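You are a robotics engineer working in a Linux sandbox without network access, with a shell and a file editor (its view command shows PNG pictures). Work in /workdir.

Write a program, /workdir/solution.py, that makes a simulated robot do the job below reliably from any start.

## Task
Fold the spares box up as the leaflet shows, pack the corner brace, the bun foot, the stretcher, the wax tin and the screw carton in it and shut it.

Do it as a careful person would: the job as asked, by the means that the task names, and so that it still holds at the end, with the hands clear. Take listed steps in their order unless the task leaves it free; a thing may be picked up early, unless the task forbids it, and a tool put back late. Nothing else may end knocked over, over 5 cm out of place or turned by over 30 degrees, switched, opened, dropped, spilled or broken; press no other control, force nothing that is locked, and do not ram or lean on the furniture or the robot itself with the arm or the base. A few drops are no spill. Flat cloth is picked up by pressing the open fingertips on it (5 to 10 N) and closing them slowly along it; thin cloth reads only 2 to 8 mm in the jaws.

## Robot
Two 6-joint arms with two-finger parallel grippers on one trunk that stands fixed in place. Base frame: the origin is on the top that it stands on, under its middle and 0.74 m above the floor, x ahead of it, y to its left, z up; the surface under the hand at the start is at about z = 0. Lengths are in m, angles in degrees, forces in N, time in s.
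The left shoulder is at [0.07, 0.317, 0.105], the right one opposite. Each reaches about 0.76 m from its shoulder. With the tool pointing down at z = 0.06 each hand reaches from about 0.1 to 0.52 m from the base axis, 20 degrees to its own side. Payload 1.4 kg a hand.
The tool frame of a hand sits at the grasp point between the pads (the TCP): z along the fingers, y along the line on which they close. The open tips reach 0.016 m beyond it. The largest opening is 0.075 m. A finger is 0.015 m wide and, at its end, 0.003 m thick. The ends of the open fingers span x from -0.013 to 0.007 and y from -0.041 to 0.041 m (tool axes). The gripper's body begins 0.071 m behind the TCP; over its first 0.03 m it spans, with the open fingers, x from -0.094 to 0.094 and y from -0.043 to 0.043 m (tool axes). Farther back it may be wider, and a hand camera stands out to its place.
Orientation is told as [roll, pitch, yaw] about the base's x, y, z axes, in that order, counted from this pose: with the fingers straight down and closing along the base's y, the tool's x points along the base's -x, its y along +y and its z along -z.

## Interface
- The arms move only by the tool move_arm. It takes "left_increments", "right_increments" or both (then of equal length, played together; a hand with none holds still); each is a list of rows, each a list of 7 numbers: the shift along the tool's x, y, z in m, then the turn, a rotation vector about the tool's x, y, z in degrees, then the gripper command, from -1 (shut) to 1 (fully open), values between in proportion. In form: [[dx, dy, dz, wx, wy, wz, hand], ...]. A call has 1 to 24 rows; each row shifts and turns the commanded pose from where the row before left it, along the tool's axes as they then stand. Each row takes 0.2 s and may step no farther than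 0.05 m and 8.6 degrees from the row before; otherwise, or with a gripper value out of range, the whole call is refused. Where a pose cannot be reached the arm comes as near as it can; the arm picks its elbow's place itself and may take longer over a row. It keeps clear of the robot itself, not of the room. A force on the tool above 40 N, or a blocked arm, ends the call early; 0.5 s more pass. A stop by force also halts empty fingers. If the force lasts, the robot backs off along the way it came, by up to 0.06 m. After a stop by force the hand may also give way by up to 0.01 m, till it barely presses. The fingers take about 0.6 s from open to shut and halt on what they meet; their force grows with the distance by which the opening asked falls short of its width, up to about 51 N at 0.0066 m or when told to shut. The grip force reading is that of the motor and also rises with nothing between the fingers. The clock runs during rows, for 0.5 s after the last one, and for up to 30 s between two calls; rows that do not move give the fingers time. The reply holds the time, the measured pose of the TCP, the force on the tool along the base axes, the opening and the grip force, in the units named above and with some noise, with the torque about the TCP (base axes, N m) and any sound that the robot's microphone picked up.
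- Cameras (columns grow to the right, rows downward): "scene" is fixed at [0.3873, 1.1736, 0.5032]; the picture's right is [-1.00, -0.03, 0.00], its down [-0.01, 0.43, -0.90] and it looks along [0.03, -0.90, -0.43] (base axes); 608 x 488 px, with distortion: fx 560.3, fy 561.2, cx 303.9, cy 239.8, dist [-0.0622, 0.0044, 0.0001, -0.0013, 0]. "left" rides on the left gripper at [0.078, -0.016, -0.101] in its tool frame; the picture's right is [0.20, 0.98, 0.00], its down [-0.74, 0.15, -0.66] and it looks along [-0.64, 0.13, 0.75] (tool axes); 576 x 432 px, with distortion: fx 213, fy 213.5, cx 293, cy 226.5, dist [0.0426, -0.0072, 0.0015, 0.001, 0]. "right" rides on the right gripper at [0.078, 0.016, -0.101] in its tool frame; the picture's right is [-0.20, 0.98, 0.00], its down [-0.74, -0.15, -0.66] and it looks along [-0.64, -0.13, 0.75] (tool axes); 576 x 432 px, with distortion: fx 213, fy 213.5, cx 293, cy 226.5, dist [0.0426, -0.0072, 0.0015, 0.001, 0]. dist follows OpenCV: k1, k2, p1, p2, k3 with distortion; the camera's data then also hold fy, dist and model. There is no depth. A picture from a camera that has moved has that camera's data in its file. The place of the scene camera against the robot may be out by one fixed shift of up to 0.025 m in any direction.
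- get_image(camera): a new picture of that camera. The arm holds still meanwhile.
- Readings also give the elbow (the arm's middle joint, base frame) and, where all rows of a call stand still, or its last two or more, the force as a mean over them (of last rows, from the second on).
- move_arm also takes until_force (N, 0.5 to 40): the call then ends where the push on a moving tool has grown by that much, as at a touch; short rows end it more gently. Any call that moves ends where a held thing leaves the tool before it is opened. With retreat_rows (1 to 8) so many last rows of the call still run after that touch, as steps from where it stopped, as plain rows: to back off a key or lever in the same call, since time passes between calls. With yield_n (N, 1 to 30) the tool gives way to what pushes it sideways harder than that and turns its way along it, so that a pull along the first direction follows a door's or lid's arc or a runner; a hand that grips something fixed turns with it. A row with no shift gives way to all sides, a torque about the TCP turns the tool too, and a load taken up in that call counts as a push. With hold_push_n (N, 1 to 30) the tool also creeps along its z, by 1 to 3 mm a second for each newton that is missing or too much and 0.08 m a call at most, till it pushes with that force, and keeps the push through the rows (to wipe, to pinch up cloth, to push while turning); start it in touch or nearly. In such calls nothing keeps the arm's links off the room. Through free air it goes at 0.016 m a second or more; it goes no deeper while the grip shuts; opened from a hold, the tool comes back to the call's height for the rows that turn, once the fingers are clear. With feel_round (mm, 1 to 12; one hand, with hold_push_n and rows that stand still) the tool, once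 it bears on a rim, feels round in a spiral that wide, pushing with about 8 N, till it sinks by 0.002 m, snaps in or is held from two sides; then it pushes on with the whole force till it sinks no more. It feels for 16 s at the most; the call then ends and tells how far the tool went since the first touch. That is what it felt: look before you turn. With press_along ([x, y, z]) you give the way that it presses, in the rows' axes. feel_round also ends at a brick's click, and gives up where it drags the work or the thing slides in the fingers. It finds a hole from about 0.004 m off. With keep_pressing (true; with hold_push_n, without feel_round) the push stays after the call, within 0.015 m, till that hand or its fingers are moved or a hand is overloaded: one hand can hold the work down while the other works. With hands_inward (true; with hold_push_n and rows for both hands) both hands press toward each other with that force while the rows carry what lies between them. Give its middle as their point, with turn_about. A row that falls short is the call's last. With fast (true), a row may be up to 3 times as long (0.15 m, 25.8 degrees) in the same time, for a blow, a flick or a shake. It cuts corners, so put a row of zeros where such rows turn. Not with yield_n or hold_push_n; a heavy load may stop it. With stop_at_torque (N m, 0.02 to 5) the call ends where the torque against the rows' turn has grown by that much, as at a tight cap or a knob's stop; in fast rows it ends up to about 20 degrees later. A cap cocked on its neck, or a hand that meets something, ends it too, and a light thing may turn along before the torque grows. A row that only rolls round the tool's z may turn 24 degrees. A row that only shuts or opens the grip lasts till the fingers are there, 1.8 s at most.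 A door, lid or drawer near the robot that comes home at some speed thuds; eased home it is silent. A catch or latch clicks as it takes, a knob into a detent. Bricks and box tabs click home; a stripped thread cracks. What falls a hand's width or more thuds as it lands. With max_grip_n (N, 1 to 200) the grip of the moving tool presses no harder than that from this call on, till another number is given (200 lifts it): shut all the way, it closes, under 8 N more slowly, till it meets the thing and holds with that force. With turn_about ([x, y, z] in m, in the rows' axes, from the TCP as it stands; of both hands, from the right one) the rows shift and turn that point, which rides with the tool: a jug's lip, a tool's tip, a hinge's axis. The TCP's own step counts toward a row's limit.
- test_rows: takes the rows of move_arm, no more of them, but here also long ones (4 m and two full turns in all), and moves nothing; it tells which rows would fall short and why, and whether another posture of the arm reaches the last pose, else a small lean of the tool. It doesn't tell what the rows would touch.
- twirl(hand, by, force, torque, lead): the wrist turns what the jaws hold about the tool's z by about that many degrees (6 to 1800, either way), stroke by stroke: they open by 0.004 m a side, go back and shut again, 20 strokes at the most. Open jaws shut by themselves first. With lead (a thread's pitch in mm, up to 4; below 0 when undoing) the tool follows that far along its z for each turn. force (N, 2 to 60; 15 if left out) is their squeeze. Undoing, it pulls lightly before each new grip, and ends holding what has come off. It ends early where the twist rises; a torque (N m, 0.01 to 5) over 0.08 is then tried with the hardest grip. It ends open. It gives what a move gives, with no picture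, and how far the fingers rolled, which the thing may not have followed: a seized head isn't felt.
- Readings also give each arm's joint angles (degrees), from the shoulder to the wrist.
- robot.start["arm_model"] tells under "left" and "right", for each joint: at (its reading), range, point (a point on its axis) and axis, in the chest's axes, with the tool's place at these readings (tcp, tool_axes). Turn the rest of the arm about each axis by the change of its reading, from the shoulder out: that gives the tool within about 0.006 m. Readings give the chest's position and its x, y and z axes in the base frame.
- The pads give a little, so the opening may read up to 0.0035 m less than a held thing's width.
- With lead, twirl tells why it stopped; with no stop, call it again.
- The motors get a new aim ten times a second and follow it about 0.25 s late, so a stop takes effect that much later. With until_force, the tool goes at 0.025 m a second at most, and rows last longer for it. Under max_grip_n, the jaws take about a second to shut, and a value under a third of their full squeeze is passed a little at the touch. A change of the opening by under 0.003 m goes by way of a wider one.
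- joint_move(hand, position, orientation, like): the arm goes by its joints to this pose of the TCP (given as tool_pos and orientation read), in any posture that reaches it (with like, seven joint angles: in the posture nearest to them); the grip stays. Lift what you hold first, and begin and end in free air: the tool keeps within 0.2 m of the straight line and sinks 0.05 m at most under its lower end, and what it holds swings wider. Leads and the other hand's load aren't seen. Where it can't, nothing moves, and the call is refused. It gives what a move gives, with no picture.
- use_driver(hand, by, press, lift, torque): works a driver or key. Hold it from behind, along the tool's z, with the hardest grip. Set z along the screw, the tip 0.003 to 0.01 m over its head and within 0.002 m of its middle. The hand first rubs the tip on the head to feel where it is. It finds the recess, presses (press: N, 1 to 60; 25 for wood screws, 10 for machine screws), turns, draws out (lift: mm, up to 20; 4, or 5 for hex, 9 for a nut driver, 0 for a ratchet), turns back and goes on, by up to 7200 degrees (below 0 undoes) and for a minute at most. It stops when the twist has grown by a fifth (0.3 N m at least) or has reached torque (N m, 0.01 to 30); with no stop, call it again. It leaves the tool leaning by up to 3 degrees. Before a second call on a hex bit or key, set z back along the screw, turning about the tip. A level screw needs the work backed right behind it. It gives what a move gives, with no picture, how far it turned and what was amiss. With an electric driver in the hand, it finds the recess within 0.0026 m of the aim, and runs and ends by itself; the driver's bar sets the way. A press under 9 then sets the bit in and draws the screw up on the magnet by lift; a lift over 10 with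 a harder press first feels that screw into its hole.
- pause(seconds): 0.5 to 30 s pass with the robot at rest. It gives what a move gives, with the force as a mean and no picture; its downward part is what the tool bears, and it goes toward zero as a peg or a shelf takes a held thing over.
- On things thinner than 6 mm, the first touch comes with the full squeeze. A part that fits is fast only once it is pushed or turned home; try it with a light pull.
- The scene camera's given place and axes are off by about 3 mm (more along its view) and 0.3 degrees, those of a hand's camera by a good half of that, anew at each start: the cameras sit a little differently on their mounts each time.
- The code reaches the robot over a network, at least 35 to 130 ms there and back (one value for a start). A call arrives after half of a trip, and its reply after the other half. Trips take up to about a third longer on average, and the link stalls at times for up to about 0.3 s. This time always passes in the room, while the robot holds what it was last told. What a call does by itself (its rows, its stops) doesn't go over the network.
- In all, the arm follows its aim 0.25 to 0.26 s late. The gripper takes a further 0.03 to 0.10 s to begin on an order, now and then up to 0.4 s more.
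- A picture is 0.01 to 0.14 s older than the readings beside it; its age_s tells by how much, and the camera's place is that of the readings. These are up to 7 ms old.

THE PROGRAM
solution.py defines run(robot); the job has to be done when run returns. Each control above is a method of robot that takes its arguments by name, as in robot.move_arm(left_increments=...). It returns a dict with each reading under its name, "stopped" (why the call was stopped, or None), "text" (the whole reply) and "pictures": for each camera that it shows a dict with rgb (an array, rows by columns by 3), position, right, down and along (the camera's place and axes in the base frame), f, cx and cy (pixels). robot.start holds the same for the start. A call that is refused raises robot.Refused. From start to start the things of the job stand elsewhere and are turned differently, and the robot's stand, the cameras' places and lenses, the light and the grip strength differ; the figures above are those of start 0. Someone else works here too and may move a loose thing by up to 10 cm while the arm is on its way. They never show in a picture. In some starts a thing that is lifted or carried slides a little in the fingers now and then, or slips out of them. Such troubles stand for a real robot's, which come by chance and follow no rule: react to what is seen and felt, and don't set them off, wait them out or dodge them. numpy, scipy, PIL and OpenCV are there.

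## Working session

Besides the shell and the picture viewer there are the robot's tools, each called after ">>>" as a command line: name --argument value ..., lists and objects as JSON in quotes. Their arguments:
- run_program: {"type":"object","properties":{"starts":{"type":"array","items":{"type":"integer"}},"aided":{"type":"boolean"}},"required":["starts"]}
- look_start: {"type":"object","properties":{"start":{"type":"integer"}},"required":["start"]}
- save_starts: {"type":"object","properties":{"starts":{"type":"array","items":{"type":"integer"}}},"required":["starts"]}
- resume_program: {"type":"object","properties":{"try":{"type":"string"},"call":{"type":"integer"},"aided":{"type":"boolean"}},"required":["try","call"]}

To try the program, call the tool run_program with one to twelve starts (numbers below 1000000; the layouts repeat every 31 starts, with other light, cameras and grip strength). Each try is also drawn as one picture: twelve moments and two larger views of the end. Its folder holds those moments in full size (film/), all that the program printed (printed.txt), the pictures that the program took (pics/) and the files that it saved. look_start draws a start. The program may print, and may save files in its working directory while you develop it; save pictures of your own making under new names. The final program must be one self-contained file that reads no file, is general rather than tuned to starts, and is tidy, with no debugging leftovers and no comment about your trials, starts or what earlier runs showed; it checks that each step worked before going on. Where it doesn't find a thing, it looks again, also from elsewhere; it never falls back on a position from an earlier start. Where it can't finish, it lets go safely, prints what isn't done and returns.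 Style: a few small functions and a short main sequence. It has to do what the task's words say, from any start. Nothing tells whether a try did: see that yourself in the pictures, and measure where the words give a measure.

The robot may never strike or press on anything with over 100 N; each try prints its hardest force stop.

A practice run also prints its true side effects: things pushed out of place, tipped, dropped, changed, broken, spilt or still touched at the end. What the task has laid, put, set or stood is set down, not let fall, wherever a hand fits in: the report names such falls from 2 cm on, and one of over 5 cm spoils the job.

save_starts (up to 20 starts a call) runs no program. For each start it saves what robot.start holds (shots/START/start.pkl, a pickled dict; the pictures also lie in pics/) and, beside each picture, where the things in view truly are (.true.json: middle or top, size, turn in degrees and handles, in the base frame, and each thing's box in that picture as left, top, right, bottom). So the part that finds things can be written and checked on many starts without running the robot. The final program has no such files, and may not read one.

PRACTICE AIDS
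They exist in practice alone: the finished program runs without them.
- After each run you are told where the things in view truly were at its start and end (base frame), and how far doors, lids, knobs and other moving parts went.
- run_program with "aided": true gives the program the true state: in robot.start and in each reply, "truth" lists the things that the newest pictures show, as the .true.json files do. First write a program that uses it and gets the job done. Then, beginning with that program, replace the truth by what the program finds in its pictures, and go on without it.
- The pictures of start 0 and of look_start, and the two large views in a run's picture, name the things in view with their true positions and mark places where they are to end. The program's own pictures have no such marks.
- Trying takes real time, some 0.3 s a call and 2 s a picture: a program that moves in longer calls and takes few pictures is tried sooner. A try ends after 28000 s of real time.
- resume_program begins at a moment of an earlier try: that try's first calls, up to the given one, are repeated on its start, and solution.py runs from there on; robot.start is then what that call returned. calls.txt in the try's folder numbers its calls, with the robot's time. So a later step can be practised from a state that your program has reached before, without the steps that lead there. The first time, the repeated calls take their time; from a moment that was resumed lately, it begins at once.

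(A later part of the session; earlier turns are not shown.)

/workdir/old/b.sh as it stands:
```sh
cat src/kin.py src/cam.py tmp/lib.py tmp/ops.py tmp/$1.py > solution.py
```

```bash
cd /workdir && wc -l src/* && cat b.sh && cat tmp/debug.py && cat src/90_main.py
```

```text
  180 src/10_geometry.py
   59 src/20_card.py
  137 src/30_room.py
  184 src/40_arms.py
  341 src/50_see.py
  149 src/55_look.py
  159 src/60_stage.py
  239 src/70_fold.py
  160 src/80_pack.py
  139 src/90_main.py
 1747 total
# b.sh CHEAT UNTIL [RUN STEP] : development build;  b.sh final
if [ "$1" = final ]; then cat src/*.py > solution.py; exit; fi
cat src/*.py tmp/debug.py > solution.py
echo "CHEAT=$1; UNTIL=$2; RESUME=None" >> solution.py
if [ -n "$3" ]; then r=$(basename $(ls -d runs/$3*|head -1)); echo "RESUME=('$r',$4)" >> solution.py; python3 -c "import pickle; print('$r call',pickle.load(open('runs/$r/state$4.pkl','rb'))['n'])"; fi


# ---- development harness
import pickle,time,traceback,os,copy
np.set_printoptions(suppress=True,precision=0,linewidth=220)
TN={'left lid wing':'left wing','right lid wing':'right wing','lid flap':'flap'}
AB=lambda n:''.join(w[0] for w in n.split()).upper() if ' ' in n else n[:3].upper()
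TRIES=5
class Spy:
    def __init__(s,robot): s.robot=robot; s.start=robot.start; s.Refused=robot.Refused; s.truth={}; s.fresh={}; s.n=0; s.log=[]; s.W=shift(); s.note(robot.start)
    def note(s,r):
        if 'truth' in r: s.fresh={t['name']:t for t in r['truth']}; s.truth.update(s.fresh)
    def __getattr__(s,name):
        def call(**k):
            r=getattr(s.robot,name)(**k); s.n+=1; s.note(r); s.last=r
            ex=[l.replace(' hand out of reach, approached as far as the arm can','')[:110] for l in r['text'].split('\n') if not l.startswith(('left_','right_','chest','time_s','stops so')) and 'allow a turn' not in l and 'held thing' not in l and not l.startswith('stopped')] if name!='get_image' else []
            if ex: print(f'!{s.n}',ex)
            if name!='get_image':
                s.log.append((s.n,[f.name for f in traceback.extract_stack()[5:-1] if f.name not in('w','send','move','act','attempt')],{h:tuple(v) for h,v in JOB.arms.step.items()},{k:v for k,v in r.items() if k!='pictures'},[h[:-11] for h in k if 'incr' in h])); s.log[-1][3]['scene']=copy.deepcopy(vars(JOB.scene))
            return r
        return call
    def pose(s,n): t=s.truth[n]; return s.W@flat(*np.multiply(t['centre'][:2],1000),t['yaw']+180*(n=='spares box'))
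    def angles(s,fresh=False): return {TN.get(n[11:],n[11:]):t['now'] for n,t in (s.fresh if fresh else s.truth).items() if 'now' in t}
def wrap(n,f,where=None):
    g=getattr(where,n) if where else globals()[n]
    def w(*a,**k): r=g(*a,**k); o=f(r,*a); return r if o is None else o
    setattr(where,n,w) if where else globals().__setitem__(n,w)
def state(job):
    return copy.deepcopy(dict(arms={k:({h:tuple(s) for h,s in v.items()} if k=='step' else {a:b for a,b in v.items() if a!='pictures'} if k=='reply' else v) for k,v in vars(job.arms).items() if k!='robot'},scene=vars(job.scene),eyes={k:v for k,v in vars(job.eyes).items() if k not in('robot','views')},job={k:v for k,v in vars(job).items() if k not in('arms','scene','eyes')},stand=STAND,W=SPY.W,truth=SPY.truth,fresh=SPY.fresh,n=SPY.n))
def keep(view,eyes,job,camera):
    p=dict(SPY.last['pictures'][camera]); p['rgb']=cv2.imencode('.png',np.asarray(p['rgb'],np.uint8))[1]
    pickle.dump((camera,p,state(job),[f.name for f in traceback.extract_stack()[5:-2] if f.name!='w']),open('views.pkl','ab'))
wrap('picture',keep,Eyes)
def d_box(r,view,box,angles,*a):
    if 'spares box' in SPY.fresh and view.camera!='scene':
        e=inv(SPY.pose('spares box'))@r[0]; bad=norm(place(e))>9 or abs(heading(e))>3.2
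        if bad or r[1]<.35: print(f'<box {SPY.n} err{place(e)[:2]} {heading(e):.1f} s{r[1]:.2f}>',end=' ')
        if CHEAT and (bad or r[1]<.3): return SPY.pose('spares box'),1
def d_angle(r,job,*names):
    for name in names:
        t=SPY.angles(1).get(name); r=job.scene.angles[name]; print(f'{AB(name)}={r:.0f}'+f'/{t}'*bool(t is None or abs(t-r)>2.5),end=' ')
        if CHEAT and t is not None and abs(t-r)>2: job.scene.angles[name]=t
def d_thing(r,scene,name,views,*a):
    if name in SPY.truth and name not in('leaflet','tape measure') and (name in SPY.fresh or len(views)>1):
        e=inv(SPY.pose(name))@(r[0] if r[0] is not None else shift()); m=360 if 'brace' in name else 180; a=0 if SOLIDS[name].rounding else (heading(e)+m/2)%m-m/2; bad=norm(place(e)[:2])>7 or abs(a)>6
        if (bad and r[1]>.3) or (r[1]<.5 and not bad): print(f'<{name} {SPY.n} err{place(e)[:2]} {a:.0f} s{r[1]:.2f} t{SPY.truth[name]["tilt"]}>',end=' ')
        if CHEAT and (bad or r[1]<.55): return SPY.pose(name),1
wrap('calibrate',lambda r,j,v:setattr(SPY,'W',j.scene.box@inv(SPY.pose('spares box'))@SPY.W)); wrap('fit_box',d_box); wrap('inspect',d_angle); wrap('fit_thing',d_thing)
wrap('stage',lambda r,*a:print(str(r).replace(' ','').replace("'",''),end=' '))
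wrap('carry_box',lambda r,j,s:print(f'CARRY{s}->{spot_of(j.scene.box)}',end=' '))
wrap('take_hold',lambda r,j,n,h,g:print(f'pick {AB(n)}:{h[0]} s{g.skew} l{g.lean} w{j.arms.width(h):.0f}',end=' '))
def restore(robot,r,step,call=None):
        global SPY,JOB
        SPY=Spy(robot); S=pickle.load(open(f'/workdir/runs/{r}/state{step}.pkl','rb')); STAND.update(S['stand']); SPY.W=S['W']
        job=JOB=Job.__new__(Job); vars(job).update(S['job']); SPY.truth={**S['truth'],**SPY.truth}; SPY.n=S['n']
        for k,c in(('arms',Arms),('scene',Scene),('eyes',Eyes)):
            o=c.__new__(c); vars(o).update(S[k]); setattr(job,k,o)
        vars(job).setdefault('unsure',[]); vars(job.arms).setdefault('refused',{h:[] for h in FOOT}); job.arms.robot=job.eyes.robot=SPY; job.arms.step={h:Step(*s) for h,s in job.arms.step.items()}
        if call:
            e=[e for e in pickle.load(open(f'/workdir/runs/{r}/log.pkl','rb'))[0] if e[0]==call][0]; a=job.arms; SPY.n=call
            a.reply=robot.start; a.step={h:Step(*s) for h,s in e[2].items()}; a.command={h:a.aim(h,s) for h,s in a.step.items()}; vars(job.scene).update(e[3].get('scene',{}))
        return job
def say(tag,h,*names):
    B=SPY.pose('spares box'); a=JOB.arms; A=SPY.angles(1); f=lambda x:' '.join('%d'%round(v) for v in np.ravel(x))
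    print(tag,'at',f(place(inv(B)@a.pose(h))),'w',f(a.width(h)),'F',f(np.array(a.reply.get(h+'_mean force',a.reply[h+'_contact_force']))@B[:3,:3]),*[f'{AB(n)}{A[n]:.1f}' for m in names for n in A if AB(n)==m])
def run(robot):
    global SPY,JOB
    SPY=Spy(robot); first=0
    if RESUME: job=restore(robot,*RESUME); first=RESUME[1]
    else: job=JOB=Job(SPY)
    try:
        for k,st in list(enumerate(STEPS))[first:UNTIL]:
            pickle.dump(state(job),open(f'state{k}.pkl','wb')); print(f'|{k}@{SPY.n}',end=' ')
            attempt(job,*st[1:]) if k+1!=UNTIL else st[1](job,*st[2:])
        pickle.dump(state(job),open(f'state{k+1}.pkl','wb')); print('DONE',SPY.n,job.arms.reply['time_s'],f'cpu{time.process_time():.0f}')
    except Snag as e: print('FAILED',st[0],e)
    except Exception as e: print('CRASH',repr(e),[(f.name,f.lineno) for f in traceback.extract_tb(e.__traceback__)][-3:])
    finally: pickle.dump((SPY.log,job.arms.error),open('log.pkl','wb'))
# ---------------------------------------------------------------- shutting the lid

def holding_front(tip=0, lift=0, width=0):
    """A step of the left hand that holds the front wall by its corner, with the box tipped forward."""
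    return Step(shift(0, 86) @ spin(X, -tip) @ shift(-72, -5, 43 + lift) @ hand_down(0, 58), width)


def swinging(roll, aside):
    """Steps of the right hand: under the lid, over with it while one finger holds the left wing in, onto it, and home."""
    def prod(x, y, z, tilt, force=(0, 0, 0)):
        T = shift(x, y, z) @ hand_down(100, tilt) @ spin(Z, roll)
        return exerting(T, 0, (force, place(T)))

    def on_lid(back, lid, x):
        return place(folded("lid", {"back wall": back, "lid": lid}) @ shift(x, -243, -3))

    def behind(back, lid, x, *manner):
        return prod(*on_lid(back, lid, x), *manner)

    def astride(lid, x, turn, width, inward=0):
        T = shift(*on_lid(90, lid, x)) @ spin(X, -115) @ spin(Y, -turn) @ shift(width / 2) @ spin(Z, 90)
        return exerting(T, width, (-inward * X, place(T)))

    under = [prod(aside, -325, 75, 55), prod(aside, -300, 56, 68), prod(aside, -230, 52, 72), behind(27, 0, aside, 72)]
    up = [behind(50, 0, 40, 70), behind(70, 0, 50, 70), behind(85, 0, 55, 68), behind(90, 10, 55, 68)]
    over = [astride(15, 55, 5, 0), astride(20, 55, 5, 75), astride(25, 55, 25, 75),
            *(astride(lid, 25, 25, 75, 3.5) for lid in (28, 40, 50, 58, 66)), astride(68, 45, 22, 75)]
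    onto = [astride(70, 30, -12, 75), astride(72, 30, -12, 0), behind(88, 72, 25, 60, (0, 0, -3))]
    home = [behind(86, 76, 25, 57, (0, -2, -4)), behind(86, 84, 25, 57, (0, -2, -4.5)), behind(90, 92, 25, 54, (0, 0, -6))]
    return under, up + over, onto, home


def shut(job):
    """Tip the box to get a finger under the lid, then swing back wall and lid over and press the lid home."""
    def plan(*option):
        return {RIGHT: sum(swinging(*option), []), LEFT: [holding_front(0, 42, 35), holding_front(19), holding_front()]}

    angles = job.scene.angles
    if is_shut(angles):
        return
    under, over, onto, home = swinging(*stage(job, plan, (90, -90), (0, 25, -25, 50)))
    tip = 19 * (angles.get("back wall", 0) + angles.get("lid", 0) < 30)
    park(job, RIGHT)
    approach(job, LEFT, holding_front(0, 42, 35))
    act(job, LEFT, holding_front(0, 0, 35), pace=10)
    if job.arms.set_jaws(LEFT, 0) < 4:
        raise Snag("the fingers missed the front wall")
    travel(job, RIGHT, job.scene.box @ under[0].pose, 0)
    job.unsure = ["back wall", "lid"]
    angles.update({"back wall": 48, "lid": 40})  # where they spring back to, should the lid not hold
    act(job, LEFT, *(holding_front(tip * part) for part in (0.3, 0.65, 1)), pace=2)
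    act(job, RIGHT, *under[1:], pace=8)
    act(job, LEFT, holding_front(tip / 2), holding_front(), pace=2)
    act(job, RIGHT, *over, pace=6)
    T = job.arms.pose(LEFT)
    job.arms.move(LEFT, Step(T, 13), hold=2)
    job.arms.move(LEFT, Step(backed_off(T), 13))
    act(job, RIGHT, *onto, pace=5, rows=6)
    press_home(job, home)
    park(job, RIGHT)
    inspect(job, *job.unsure)
    if not is_shut(angles):
        raise Snag("the lid didn't stay shut")


def is_shut(angles):
    return angles.get("back wall", 0) > 80 and angles["back wall"] + angles["lid"] > 176


def press_home(job, home):
    """Press the lid down and leave it; where its flap lands on the front wall, tuck that in with the left hand."""
    waiting, clear = job.arms.step[LEFT], Step(home[-1].pose, 0)
    for depth in (8, 14, None):
        with suppress(Snag):
            act(job, RIGHT, *home, pace=5, rows=6, hold=5)
        if job.arms.pose(RIGHT)[2, 3] < 62 or not depth:
            break
        act(job, RIGHT, home[0], rows=5)
        act(job, LEFT, *(moved(shift(0, y, 25), [holding_front()])[0] for y in (20, -depth, 20)), pace=5)
        job.arms.move(LEFT, waiting)
    act(job, RIGHT, clear, *moved(shift(0, -15, 45), [clear]), rows=8)


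# ---------------------------------------------------------------- the job

TRIES = 8


class Job:
    def __init__(self, robot):
        STAND.update({hand: shift(*foot) for hand, foot in FOOT.items()})
        self.arms, self.scene, self.eyes = Arms(robot), Scene(), Eyes(robot)
        self.tried, self.unsure = [], []


def attempt(job, work, *args):
    """Do a step; after a snag let go, look again and try anew."""
    job.tried = []
    for tries in range(1, TRIES + 1):
        try:
            if tries > 1:
                let_go(job)
                look_again(job)
            return work(job, *args)
        except Snag as snag:
            if tries == TRIES:
                raise
            print(f"Trying again: {snag}.")


STEPS = [("find the things", survey),
         ("raise the left side", fold_up, "left side", 166, 77),
         ("pull the box into reach", bring_to, HOME),
         ("raise the right side", fold_up, "right side", 166, 77),
         *((f"turn the {ear} in", turn_ear, ear, 135, 65) for ear in EARS[:2]),
         *((f"turn the {ear} in", turn_ear, ear, 171, 86) for ear in EARS[2:]),
         ("raise the inner wall", fold_up, "inner wall", 98, 35),
         ("lock the front wall", lock_front),
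         *((f"pack the {name}", pack, name) for name in SPARES),
         ("bring the lid into reach", bring_to, FORWARD),
         ("fold the left wing", fold_up, "left wing", 118, 52),
         ("fold the right wing", fold_up, "right wing", 174, 87),
         ("fold the flap", fold_up, "flap", 184, 94),
         ("bring the box back", bring_to, HOME),
         ("shut the lid", shut)]


def run(robot):
    job, to_do = Job(robot), list(STEPS)
    try:
        while to_do:
            attempt(job, *to_do[0][1:])
            to_do.pop(0)
    except (Snag, robot.Refused) as trouble:
        print(f"Stopped because {trouble}. Not done: {', '.join(step[0] for step in to_do)}.")
        let_go(job)
    for hand in FOOT:
        with suppress(Snag):
            park(job, hand)
```

```bash
cd /workdir && cat src/70_fold.py
```

```text
# ---------------------------------------------------------------- folding
# Card springs back by about a third, so each crease is bent well past the angle at which it is to rest.

CREASE_MOMENT = 420
EARS = ["left front ear", "right front ear", "left back ear", "right back ear"]
PINS = [(30, -245, 125, 25), (30, -245, 100, 25), (50, -262, 135, 35), (50, -262, 100, 35), (-10, -230, 140, 25)]


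def height(name):
    return apply(inv(PANELS[name].crease), PANELS[name].corners)[:, 1].max()


def pinch(crease, hand, y, z, lean, width, inner=(0, 0), outer=(0, 0), twist=0, squeeze=0):
    """A step with the inner fingertip at y and z of a crease's frame and the hand leaning inward.

    inner and outer are the forces of the two fingertips along that y and z.
    """
    T = shift(0, y, z) @ spin(X, lean)
    step = exerting(T @ shift(0, width / 2) @ hand, max(width - squeeze, 0), ((0, *inner), place(T)),
                    ((0, *outer), place(T @ shift(0, width))), moment=twist * X)
    return step._replace(pose=crease @ step.pose)


def expect(job, name, angle, least):
    """Look at a crease that should rest at about this angle."""
    job.scene.angles[name], job.unsure = angle, []
    inspect(job, name)
    if job.scene.angles[name] < least:
        raise Snag(f"the {name} stands at only {job.scene.angles[name]:.0f} degrees")


def fold_up(job, name, far, least):
    """Raise a flat panel and push it over to the far angle, with one fingertip holding the box down."""
    now, size = job.scene.angles.get(name, 0), height(name)
    if now >= least:
        return
    over = np.linspace(50, far + 5 * (now > least - 10), 21) if far > 126 else []

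    def plan(*grip):
        at = stance(name, *grip)
        steps = [at(-4, 75, -5, size + 10), *(at(-10, -1, lean, size + 10, (-3, -21)) for lean in (-3, 36)),
                 *(pushing(at, angle) for angle in over[::5]), at(-25, 70, 3, 75)]
        return {LEFT: steps} if clear_of_walls({**job.scene.angles, name: 0}, steps) else None

    full_height = [x for x in (0, -15, 15, -35, 35) if depth_inside(name, apply(PANELS[name].crease, [(1.2 * x, size - 1, 0)])) > 0]
    at = stance(name, *stage(job, plan, full_height, (0, 12, -10, 22), (0, 180)))
    park(job, RIGHT)
    job.unsure = [name]
    if now < 62:
        lever(job, at, size, min(now, 50), min(far - 90, 36))
    else:
        approach(job, LEFT, at(-25, 70, 3, 75))
    act(job, LEFT, at(-25, 10, 3, 75), pace=8)
    if len(over):
        landing = [at(-49, 10, 3, 75), at(-49, 2, 3, 75, (0, -3)), at(-49, -1, 3, 75, (0, -13))]
        act(job, LEFT, *landing, pushing(at, 50), rows=4)
        act(job, LEFT, *(pushing(at, angle) for angle in over), hold=15)
        act(job, LEFT, *(pushing(at, angle, 0.6) for angle in over[::-2]))
        act(job, LEFT, *landing[1::-1], at(-25, 10, 3, 75), rows=3)
    act(job, LEFT, at(-25, 70, 3, 75))
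    expect(job, name, 0.53 * far, least)


def pushing(at, angle, effort=1, lift=0):
    """A step with the inner fingertip on the box and the outer one pushing a panel to an angle."""
    y, z = 49 + 29 * cos(angle) + 2 * sin(angle), 2 + 29 * sin(angle) - 2 * cos(angle)
    press, push = effort * np.interp(angle, (110, 165), (14, 5)), effort ** 4 * np.interp(angle, (80, 100, 170), (0, 8, 17))
    return at(-49, lift - 1, atan(z, y), np.hypot(y, z), (0.5 * push * sin(angle), -press), (-push * sin(angle), push * cos(angle)))


def stance(name, along, tilt, facing):
    crease, hand = PANELS[name].crease @ shift(along), hand_down(facing, tilt)
    return lambda *args, **more: pinch(crease, hand, *args, **more)


def lever(job, at, size, angle, last_lean):
    """Pin a panel's crease with one fingertip and rock its edge up with the other; then pinch it and lean it inward."""
    y, span, width = -10, size + 10, size
    approach(job, LEFT, at(-4, 75, -5, span))
    act(job, LEFT, at(-4, 14, -5, span))
    act(job, LEFT, at(-4, 3, -5, span, outer=(0, -3)), at(-12, 3, -5, span, (-2, 0), (0, -3)), pace=4)
    for press in (20, 18, 15, 13, 13, 13, 13)[int(max(angle, 0) / 9):]:
        try:
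            act(job, LEFT, at(y, 2, -4, span, (0, -press), (0, -2)), rows=3)
            act(job, LEFT, at(y, 2, -4, span, (-3, -press), (0, -2), squeeze=16), rows=4, hold=2, grip=20)
        except Jolted:
            continue
        width = job.arms.width(LEFT)
        if press < 17 and width < size - 12:
            break
        act(job, LEFT, *(at(y, 2, lean, width, (-3, -press - 2), (0, 2), squeeze=14) for lean in np.linspace(3, 36, 6)), hold=11)
        y, span = -3, size + 1
        act(job, LEFT, *(at(y, 2, lean, span + 7, (0, -10)) for lean in (36, *np.linspace(36, -4, 8))), *[at(y, 2, -4, span, (0, -8), (0, -2))] * 3)
    act(job, LEFT, *(at(-3, -1, *key, (0, -12)) for key in np.linspace((0, width), (last_lean, 1), 10)), hold=14, grip=FULL_GRIP)
    job.arms.set_jaws(LEFT, 12)
    act(job, LEFT, at(-3, -1, 3, 50, (0, -10)), at(-8, 10, 3, 60), rows=6)


def bending(angles, name, hand, point, grip, start, far, rest, force):
    """Steps that grip a standing panel at a point of its crease's frame and bend it: the way in, over and back.

    The force, exerted at the crease, keeps the box from turning along.
    """
    crease = folded(PANELS[name].parent, angles) @ PANELS[name].crease
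    now = angles.get(name, 0)

    def at(angle, width=0, ahead=0, effort=0):
        T = crease @ hinge(angle) @ shift(*point) @ spin(X, ahead) @ grip
        return exerting(T, width, (effort * force, place(crease)), moment=effort * CREASE_MOMENT * crease[:3, 0])

    first, last = at(now, 60, max(start - now, 0)), at(rest, 40)
    over = [at(a, effort=min((a - now) / 25, 1)) for a in np.arange(far, max(start, now), -7)[::-1]]
    back = [at(a, effort=(a - rest) / (far - rest)) for a in np.linspace(far, rest, 9)]
    return [above(hand, first), first], over, [*back, last, above(hand, last)]


def bend(job, hand, way_in, over, back):
    approach(job, hand, way_in[0])
    act(job, hand, way_in[1], pace=12)
    if job.arms.set_jaws(hand, 0) < 0.8:
        raise Snag("the fingers missed the card")
    act(job, hand, *over, hold=14)
    act(job, hand, *back[:-2])
    job.arms.set_jaws(hand, back[-1].width)
    act(job, hand, back[-1])


def pinning(x, y, facing, tilt):
    """Steps of the right hand that pin the flat lid to the bench, with the fingers apart so that it can't turn."""
    T = shift(x, y) @ hand_down(facing, tilt)
    return [Step(shift(z=70) @ T, 70), Step(shift(z=12) @ T, 70), Step(T, 70), exerting(T, 70, (-22 * Z, place(T)))]


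def pin(job, steps):
    """Pin the lid, unless the right hand does so there already."""
    if job.arms.step[RIGHT].load.any() and rows_needed(job.arms.step[RIGHT].pose, job.scene.box @ steps[-1].pose, 12, 5) == 1:
        return
    if free_room(job, RIGHT, joints(RIGHT, job.scene.box @ steps[0].pose), 70, ["box"]) < 40:
        park(job, LEFT)
    approach(job, RIGHT, steps[0])
    act(job, RIGHT, steps[1])
    act(job, RIGHT, *steps[2:], rows=5)


def turn_ear(job, name, far, least):
    """Turn an ear inward, with the right hand pinning the lid."""
    now, side = job.scene.angles.get(name, 0), PANELS[name].parent
    if now >= least:
        return
    fold_up(job, side, 166, 70)
    corner = place(PANELS[name].crease) * (0.8, 1, 0)
    up = np.sign(corner[0] * corner[1])

    def parts(pin_at, start, bearing):
        arm = corner - (*pin_at[:2], 0)
        return bending({**job.scene.angles, side: 88}, name, LEFT, (4 * up, 44, CARD / 2), spin(Y, 90 * up) @ hand_down(*bearing),
                       start, far + 4 * (now > 45), 90, up * CREASE_MOMENT * np.cross(arm, Z) / dot(arm, arm))

    def plan(pin_at, *grip):
        way_in, over, back = parts(pin_at, *grip)
        return {LEFT: [*way_in, *over[::-5], back[-1]], RIGHT: pinning(*pin_at)}

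    pin_at, *grip = stage(job, plan, PINS, (0, 25), [(90, 0), (90, -12), (90, 12), (-90, 10), (-90, 0)])
    pin(job, pinning(*pin_at))
    job.unsure = [name]
    bend(job, LEFT, *parts(pin_at, *grip))
    expect(job, name, 0.62 * (far - 15), least)


def rolling_in(angles):
    """Steps that raise the front wall by the inner wall, tip that inward, get the fingers astride of both and roll it in."""
    def by_outer(y, z, lean, width, force=(0, 0), twist=0):
        return pinch(shift(-55), hand_down(0, 15), y - width * cos(lean), z - width * sin(lean), lean, width, outer=force, twist=twist)

    def on_wall(front, inner, out):
        top = np.interp(inner, (0, 135), (0, 12))
        return place(folded("inner wall", {"front wall": front, "wall top": top, "inner wall": inner - top}) @ shift(0, 141.8 + out))[1:]

    now = angles.get("front wall", 0)
    y, z = on_wall(now, angles["inner wall"], 18)[0], on_wall(now, 90 - now, 28)[1]
    way_in = [by_outer(y + 35, z + lift, 0, 70) for lift in (50, 0)]
    lift = [by_outer(*on_wall(now, 90 - now, 28), 0, 0, (-3, 0), 200)]
    lift += [by_outer(*on_wall(front, inner, 28), lean, 0, (-8, -4), twist)
             for front, inner, lean, twist in ((25, 80, 15, 300), (60, 50, 20, 100), (93, 20, 20, 0)) if front > now]
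    roll = [by_outer(*on_wall(93, 40, 30), 10, 30, (-3, -3)), by_outer(*on_wall(92, 75, 34), 0, 30, (-2, -8)),
            by_outer(*on_wall(90, 88, 36), 0, 30, (3, -16)), by_outer(*on_wall(88, 100, 36), 0, 30, (8, -16)), by_outer(46, 45, 0, 0, (3, -7))]
    roll += [pinch(shift(-57), hand_down(0, 5), *key) for key in
             ((46, 45, 54, 0, (2, -6)), (48, 46, 54, 56, (2, -6)), (46, 43, 0, 56, (3, -8)), (46, 37, 0, 46, (5, -10)),
              (50, 27, 0, 40, (6, -7)), (60, 14, 0, 30, (3, -2)))]
    return way_in, lift, roll


def seating(width, tilt, force=0, lift=0):
    """A step astride of the front wall, with the edge of the palm bearing on its top."""
    T = shift(-58, 81, 11.5 + lift) @ hand_down(0, -tilt)
    return exerting(T, width, (-force * Z, place(T @ shift(-94, 0, -89))))


def lock_front(job):
    """Raise the front wall, roll the inner wall over the ears and press its tabs into their slots."""
    def plan(pin_at):
        return {LEFT: way_in + lift + roll + [seating(10, 25, 32), seating(40, 0, lift=65)], RIGHT: pinning(*pin_at)}

    if min(job.scene.angles.get(name, 0) for name in ("front wall", "wall top")) > 82:
        return
    job.scene.angles["wall top"] = 5
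    way_in, lift, roll = rolling_in(job.scene.angles)
    pin(job, pinning(*stage(job, plan, PINS)[0]))
    approach(job, LEFT, way_in[0])
    job.unsure = ["front wall", "inner wall"]
    act(job, LEFT, way_in[1], pace=12)
    act(job, LEFT, *lift, rows=9, hold=5, grip=FULL_GRIP)
    for step in roll:
        act(job, LEFT, step, rows=7)
        if norm(place(job.arms.pose(LEFT)) - place(job.scene.box @ step.pose)) > 28:
            raise Snag("the inner wall didn't roll in")
    seat_tabs(job)
    job.unsure = ["front wall"]
    job.scene.angles.update({name: 90 for name in ("wall top", "inner wall", "left side", "right side", *EARS[:2])})
    act(job, LEFT, seating(10, 18), seating(40, 12), seating(40, 0, lift=65), rows=5)
    park(job, RIGHT)
    expect(job, "front wall", 90, 82)


def seat_tabs(job):
    """Squeeze the two walls together, bear on their top and ease the grip, until both tabs have clicked."""
    job.arms.heard = ""
    for _ in range(4):
        act(job, LEFT, seating(0, 12), rows=7, hold=8)
        if not 5.5 < job.arms.width(LEFT) < 14 or job.arms.pose(LEFT)[2, 3] > 32:
            raise Snag("the fingers aren't astride of the front wall")
        act(job, LEFT, seating(10.5, 18), seating(10.5, 25, 5), seating(10.5, 25, 32), rows=7, hold=5)
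        for width in (0, 9.5):
            act(job, LEFT, seating(width, 25, 32), hold=10)
        if job.arms.heard.count("click") >= 2:
            return
    raise Snag("the tabs didn't click into their slots")
```

```bash
cd /workdir && cat src/10_geometry.py src/20_card.py src/30_room.py
```

```text
"""Folds the spares box, packs the five spares in it and shuts it.

Lengths are in mm, angles in degrees and forces in N. Poses are 4 x 4 matrices, and most
helpers also take stacks of them. A hand's pose is that of the point between its fingertips.
"""
import re
from collections import namedtuple
from contextlib import suppress
from itertools import product

import cv2
import numpy as np
from numpy.linalg import inv, norm
from scipy.spatial import cKDTree
from scipy.spatial.transform import Rotation

LEFT, RIGHT = "left", "right"
OTHER = {LEFT: RIGHT, RIGHT: LEFT}


class Snag(Exception):
    """A step didn't go as planned."""


# ---------------------------------------------------------------- geometry

X, Y, Z = np.eye(3)
DOWN = np.diag([-1.0, 1, -1, 1])


def sin(degrees):
    return np.sin(np.radians(degrees))


def cos(degrees):
    return np.cos(np.radians(degrees))


def atan(y, x):
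    return np.degrees(np.arctan2(y, x))


def dot(a, b):
    return (a * b).sum(-1)


def vector(*parts):
    return np.stack(np.broadcast_arrays(*parts), -1).astype(float)


def grid(*axes):
    """Every combination of the values, one array for each axis."""
    return [a.ravel() for a in np.meshgrid(*axes, indexing="ij")]


def shift(x=0, y=0, z=0):
    p = vector(x, y, z)
    T = np.tile(np.eye(4), p.shape[:-1] + (1, 1))
    T[..., :3, 3] = p
    return T


def spin(axis, degrees):
    K = np.zeros((4, 4))
    K[:3, :3] = [[0, -axis[2], axis[1]], [axis[2], 0, -axis[0]], [-axis[1], axis[0], 0]]
    degrees = np.asarray(degrees, float)[..., None, None]
    return np.eye(4) + sin(degrees) * K + (1 - cos(degrees)) * (K @ K)


def flat(x, y, heading):
    return shift(x, y) @ spin(Z, heading)


def place(T):
    return T[..., :3, 3]


def heading(T):
    return atan(T[..., 1, 0], T[..., 0, 0])


def apply(T, points):
    """Rows of points, given in the frame T, in the frame that T is given in."""
    return np.asarray(points, float) @ np.swapaxes(T[..., :3, :3], -1, -2) + T[..., None, :3, 3]


def rotation(T):
    return Rotation.from_matrix(T[..., :3, :3]).as_rotvec(degrees=True)


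def motion(move, turn):
    T = shift(*move)
    T[:3, :3] = Rotation.from_rotvec(turn, degrees=True).as_matrix()
    return T


def between(A, B, part):
    change = inv(A) @ B
    return A @ motion(place(change) * part, rotation(change) * part)


def rows_needed(A, B, length, angle):
    change = inv(A) @ B
    return int(max(norm(place(change)) / length, norm(rotation(change)) / angle)) + 1


def to_segment(points, a, b):
    along = np.clip(dot(points - a, b - a) / dot(b - a, b - a), 0, 1)
    return norm(points - a - along[..., None] * (b - a), axis=-1)


def along_outline(corners, spacing):
    """Evenly spaced points on a closed outline, its direction there and the number of each one's side."""
    sides = np.roll(corners, -1, 0) - corners
    lengths = norm(sides, axis=1)
    counts = (lengths / spacing + 0.5).astype(int)
    side = np.repeat(np.arange(len(corners)), counts)
    part = (np.arange(len(side)) - (np.cumsum(counts) - counts)[side] + 0.5) / counts[side]
    return corners[side] + sides[side] * part[:, None], sides[side] / lengths[side, None], side


# ---------------------------------------------------------------- the arms' kinematics

FOOT = {LEFT: vector(60, 300, 0), RIGHT: vector(60, -300, 0)}
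STAND = {hand: shift(*foot) for hand, foot in FOOT.items()}  # refined from pictures
UPPER, FORE, WRIST, CRANK = 264, 252.3, 73.9, 13.76
JOINTS = [(shift(z=105), Z, 0), (shift(20), Y, 0), (shift(z=UPPER), Y, -CRANK),
          (shift(z=FORE), Y, CRANK), (shift(z=WRIST), -X, 0), (shift(), Z, 0)]
TIP, TCP = shift(44, 0, 184.4), shift(z=-18)
JOINT_RANGE = np.array([[-148, -88, 24, -88, -88, -118], [148, 118, 175, 88, 88, 118]])
STIFFNESS = np.radians([80e3, 80e3, 80e3, 10e3, 10e3, 10e3])
WEIGHTS = [(1, 132, 14.4), (2, 126, 9.6), (3, 37, 4.6), (4, 0, 3.9), (5, 80, 6.9)]  # link, place along it, weight
FLEX, BACKLASH = np.array([0, 3, 3, 23, 23, 0]) * 1e-5, 0.15


def links(hand, q):
    """The frames of the six links and of the fingertips at these joint angles."""
    frames = [STAND[hand]]
    for k, (offset, axis, zero) in enumerate(JOINTS):
        frames.append(frames[-1] @ offset @ spin(axis, q[..., k] + zero))
    return frames[1:] + [frames[-1] @ TIP]


def joints(hand, T):
    """The joint angles for a hand's pose; out of reach, the elbow's is out of its range."""
    T = inv(STAND[hand]) @ T
    wrist = place(T @ inv(TIP)) - 105 * Z
    azimuth = atan(wrist[..., 1], wrist[..., 0])
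    out, side = vector(cos(azimuth), sin(azimuth), 0), vector(-sin(azimuth), cos(azimuth), 0)
    x, z = T[..., :3, 0], T[..., :3, 2]
    yaw = np.degrees(np.arcsin(np.clip(dot(z, side), -1, 1)))
    pitch = atan(dot(z, out), z[..., 2]) % 360
    r, h = dot(wrist, out) - 20 - WRIST * sin(pitch), wrist[..., 2] - WRIST * cos(pitch)
    stretch = (r * r + h * h - UPPER ** 2 - FORE ** 2) / (2 * UPPER * FORE)
    bend = np.degrees(np.arccos(np.clip(stretch, -1, 1)))
    shoulder = atan(r, h) - atan(FORE * sin(bend), UPPER + FORE * cos(bend))
    elbow = bend + CRANK - 100 * np.maximum(stretch - 1, 0)
    level = vector(cos(azimuth) * cos(pitch), sin(azimuth) * cos(pitch), -sin(pitch))
    roll = atan(dot(np.cross(level, x), z), dot(level, x))
    return vector(azimuth, shoulder, elbow, pitch - shoulder - bend - CRANK, yaw, roll)


def give(hand, q, load):
    """How far the soft joints give way when the hand exerts a force and a moment, in its own axes."""
    frames = links(hand, q)
    force, moment = (dot(frames[-1][..., :3, :3], load[..., None, k:k + 3]) for k in (0, 3))
    return torques(frames, force, place(frames[-1]), moment) / STIFFNESS


def sag(hand, q):
    """How far the joints hang under the arm's weight without their readings showing it."""
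    frames = links(hand, q)
    load = sum(torques(frames, -weight * Z, place(frames[link] @ shift(z=z))) * (np.arange(6) <= link) for link, z, weight in WEIGHTS)
    return load * FLEX + BACKLASH * np.tanh(load / 100)


def torques(frames, force, point, moment=0):
    return vector(*(dot(T[..., :3, :3] @ axis, np.cross(point - place(T), force) + moment) for T, (_, axis, _) in zip(frames, JOINTS)))


# ---------------------------------------------------------------- the box
# Its frame lies under the middle of its floor, with x toward its left side and y toward its front.

Panel = namedtuple("Panel", "parent crease corners")
CARD, WALL = 3, 53


def panel(parent, corners):
    """A panel whose outline starts and ends on its crease. The crease's frame has y pointing into it."""
    corners = np.array(corners, float)
    middle, (dx, dy) = (corners[0] + corners[-1]) / 2, corners[0] - corners[-1]
    if (corners.mean(0) - middle) @ (-dy, dx) < 0:
        return panel(parent, corners[::-1])
    return Panel(parent, flat(*middle, atan(dy, dx)), np.c_[corners, np.zeros(len(corners))])


def blank():
    def mirrored(*half):
        return [*half, *((-x, y) for x, y in half[::-1])]

    panels = {"floor": panel(None, mirrored((101.5, -84.2), (101.5, 84.2))),
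              "front wall": panel("floor", mirrored((100, 84.2), (100, 135.1))),
              "wall top": panel("front wall", mirrored((99, 135.1), (99, 141.8))),
              "inner wall": panel("wall top", mirrored((98.5, 141.8), (96.2, 191.3))),
              "back wall": panel("floor", mirrored((100, -84.2), (100, -135.1))),
              "lid": panel("back wall", mirrored((97, -135.1), (97, -292.3))),
              "flap": panel("lid", mirrored((92, -292.3), (81.2, -336.1)))}
    side = np.array([(101.5, -80.7), (152.7, -80.7), (152.7, 80.7), (101.5, 80.7)])
    ear = np.array([(150.7, 80.7), (150.7, 120.6), (140.7, 140.9), (103.7, 140.9), (103.7, 80.7)])
    wing = np.array([(97, -140), (113, -147), (126, -163), (140.2, -187), (140.2, -270), (97, -287)])
    for name, way in (("left", 1), ("right", -1)):
        panels[name + " side"] = panel("floor", side * (way, 1))
        panels[name + " front ear"] = panel(name + " side", ear * (way, 1))
        panels[name + " back ear"] = panel(name + " side", np.minimum(ear, (151, 139.4)) * (way, -1))
        panels[name + " wing"] = panel("lid", wing * (way, 1))
    return panels


PANELS = blank()


def hinge(angle):
    """Folding by an angle, in the crease's frame."""
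    return shift(z=CARD / 2) @ spin(X, angle) @ shift(z=-CARD / 2)


def folded(name, angles):
    """How a panel has moved from its place in the flat blank."""
    parent, crease, _ = PANELS[name]
    if parent is None:
        return shift()
    return folded(parent, angles) @ crease @ hinge(angles.get(name, 0)) @ inv(crease)


def rim(angles, spacing=20):
    """Points all along the panels' edges, in the box's frame."""
    return np.vstack([apply(folded(name, angles), along_outline(p.corners, spacing)[0]) for name, p in PANELS.items()])


# ---------------------------------------------------------------- what stands on the bench

Solid = namedtuple("Solid", "colour size rounding corners")


def prism(colour, outline, height):
    corners = np.array([(x * way, y, z) for x, y in outline for way in (1, -1) for z in (0, height)], float)
    return Solid(colour, np.ptp(corners, axis=0), 0, corners)


def disc(colour, *rings):
    angles = np.arange(0, 360, 30)
    corners = np.vstack([vector(r * cos(angles), r * sin(angles), z) for r, z in rings])
    return Solid(colour, np.ptp(corners, axis=0), max(rings)[0], corners)


SOLIDS = {"stretcher": prism("wood", [(80, -10.5), (80, 10.5)], 21),
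          "corner brace": prism("wood", [(42, -18), (7, 18)], 31),
          "screw carton": prism("carton", [(31, -20), (31, 20)], 26),
          "bun foot": disc("wood", (18, 0), (26, 8), (26, 14), (17, 28)),
          "wax tin": disc("yellow", (26, 0), (26, 21)),
          "tape measure": prism("green", [(35, -35), (35, 35)], 38)}
SPARES = ["stretcher", "corner brace", "screw carton", "bun foot", "wax tin"]
LEAFLET, LEAFLET_SLOPE = np.array([420, 297, 150]), 62.6
BENCH = flat(60, 300, -45) @ shift(-50)  # x runs across the bench, from its front edge to the wall
BENCH_DEPTH = 696

# Balls that cover a hand (x, y, z, radius, jaw that they ride on) and its arm (link, x, z, radius).
FINGER_BALLS = [(x, y * jaw, z, r, jaw) for jaw in (1, -1) for x, y, z, r in
                [(0, 1, -4, 4), (-5, 3, -18, 6), (0, 6, -35, 7), (-25, 6, -35, 7), (-3, 11, -62, 11), (-48, 11, -62, 11)]]
HAND_BALLS = np.array(FINGER_BALLS + [(x, y, -100, 17, 0) for x in (-8, -44, -80) for y in (-30, 30)]
                      + [(-44, 0, -145, 32, 0), (-44, 0, -184, 35, 0), (30, 0, -138, 14, 0), (78, 16, -119, 20, 0)], float)
ARM_BALLS = [(3, -40, 74, 36), (3, 0, 0, 40), (2, -15, 190, 35), (2, -30, 130, 35), (2, -45, 70, 35), (2, -30, 5, 65),
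             (1, 0, 180, 45), (1, 0, 100, 45)]
RADII = np.r_[HAND_BALLS[:, 3], [ball[3] for ball in ARM_BALLS]]


def to_block(points, T, size, rounding=0):
    """Distance from a block whose middle is at T."""
    beyond = np.abs((points - place(T)) @ T[:3, :3]) - size / 2 + (rounding, rounding, 0)
    across = norm(np.maximum(beyond[..., :2], 0), axis=-1) + np.minimum(beyond[..., :2].max(-1), 0) - rounding
    above = beyond[..., 2]
    return np.hypot(np.maximum(across, 0), np.maximum(above, 0)) + np.minimum(np.maximum(across, above), 0)


def to_solid(points, name, T):
    if name == "leaflet":
        return to_block(points, T @ spin(X, LEAFLET_SLOPE) @ shift(0, LEAFLET[1] / 2, -LEAFLET[2] / 2), LEAFLET)
    solid = SOLIDS[name]
    return to_block(points, T @ shift(z=solid.size[2] / 2), solid.size, solid.rounding)


def to_mast(points):
    return np.minimum(to_segment(points, 0 * Z, 50 * Z) - 50, to_segment(points, 50 * Z, vector(-50, 0, 500)) - 28)


def hand_balls(width):
    return HAND_BALLS[:, :3] + np.multiply.outer(np.multiply(width, 0.5), HAND_BALLS[:, 4:] * Y)


def balls(hand, q, width):
    """Where the balls that cover the hand and its arm are."""
    frames = links(hand, q)
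    arm = [apply(frames[link], [(x, 0, z)]) for link, x, z, _ in ARM_BALLS]
    return np.concatenate([apply(frames[-1], hand_balls(width) * (1, -1 if hand == LEFT else 1, 1))] + arm, axis=-2)


def own_room(hand, q, width, refused):
    """Room that an arm has to its joints' limits, to the robot's body and to postures refused before, at these readings of its joints."""
    centres, count = as_read(hand, balls(hand, q, width)), len(HAND_BALLS)
    shoulder, elbow = (as_read(hand, place(T)[..., None, :]) for T in links(hand, q)[1:3])
    own_base, other_base = (to_segment(centres, FOOT[each], FOOT[each] + 105 * Z) for each in (hand, OTHER[hand]))
    camera = np.arange(len(RADII)) == count - 1
    itself = np.minimum(own_base - 65 - 30 * camera, to_segment(centres, shoulder, elbow) - 52) - RADII
    body = np.minimum(to_mast(centres) - 6, other_base - 115) - RADII
    limits = 3 * np.minimum((q - JOINT_RANGE[0]) * (1, 1, 0.4, 1, 1, 1), JOINT_RANGE[1] - q)
    return np.min([limits.min(-1), itself[..., :count].min(-1), body.min(-1), *(2 * norm(q - each, axis=-1) - 20 for each in refused)], axis=0)


def as_read(hand, points):
    """Where the robot, which keeps its parts apart by its readings, believes points of an arm to be."""
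    return apply(shift(*FOOT[hand]) @ inv(STAND[hand]), points)


def gap_between(centres, others):
    radii = RADII + 5 + 10 * (np.arange(len(RADII)) >= len(HAND_BALLS))
    squares = dot(centres, centres)[..., :, None] + dot(others, others)[..., None, :] - 2 * centres @ np.swapaxes(others, -1, -2)
    return ((np.sqrt(np.abs(squares)) - radii).min(-1) - radii).min(-1)


class Scene:
    """What is known of the box and the other things."""

    def __init__(self):
        self.box, self.angles, self.places = None, {}, {}

    def is_packed(self, name):
        """Whether a spare lies on the box's floor, clear of where the flap and the wings go."""
        if name not in self.places:
            return False
        corners = apply(inv(self.box) @ self.places[name], SOLIDS[name].corners)
        return bool(np.all((np.abs(corners[:, 0]) < 94) & (corners[:, 1] > -84) & (corners[:, 1] < 64)))

    def move_box(self, box):
        for name in filter(self.is_packed, SPARES):
            self.places[name] = box @ inv(self.box) @ self.places[name]
        self.box = box

    def distance(self, points, ignoring=()):
        """Distance of points from all that isn't named."""
        found = [to_solid(points, name, T) for name, T in self.places.items() if name not in ignoring]
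        if self.box is not None and "box" not in ignoring:
            found.append(cKDTree(apply(self.box, rim(self.angles, 8))).query(points, distance_upper_bound=60)[0] - CARD)
        return np.min(found + [to_mast(points), BENCH_DEPTH - (points - place(BENCH)) @ BENCH[:3, 0]], axis=0)

    def room(self, centres, ignoring=()):
        """Room around an arm's balls; the fingers may touch the bench if that is named."""
        first = len(FINGER_BALLS) if "bench" in ignoring else 0
        return np.minimum((self.distance(centres, ignoring) - RADII).min(-1), (centres[..., 2] - RADII)[..., first:].min(-1))


def route(start, goal, room, wanted, spread):
    """Points on a way from start to goal, by a detour if need be, where room(points) is as wanted or as at the ends."""
    part = np.linspace(0, 1, 20)[:, None]
    random = np.random.default_rng(0)
    ends = room(np.array([start, goal])) - 2
    for scale, share in ((0, 1), (0.3, 1), (0.6, 1), (0.4, 0.7), (0.7, 0.7), (0.5, 0.5), (1, 0.5), (1.5, 0.5), (1.2, 0.4)):
        aside = random.normal(size=(2, 120 if scale else 1, 1, len(start))) * spread * scale
        corners = [start, 0.8 * start + 0.2 * goal + aside[0], 0.2 * start + 0.8 * goal + (aside[0] + aside[1]) / 2, goal]
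        ways = np.concatenate([a + (b - a) * part for a, b in zip(corners, corners[1:])], axis=1)
        needed = np.minimum(*(end + 10 * norm((ways - p) / spread, axis=-1) for end, p in zip(ends, (start, goal))))
        clear = ways[(room(ways) >= np.minimum(needed, wanted * share)).all(1)]
        if len(clear):
            return min(clear, key=lambda way: norm(np.diff(way, axis=0) / spread, axis=1).sum())
    raise Snag("there is no clear way")
```

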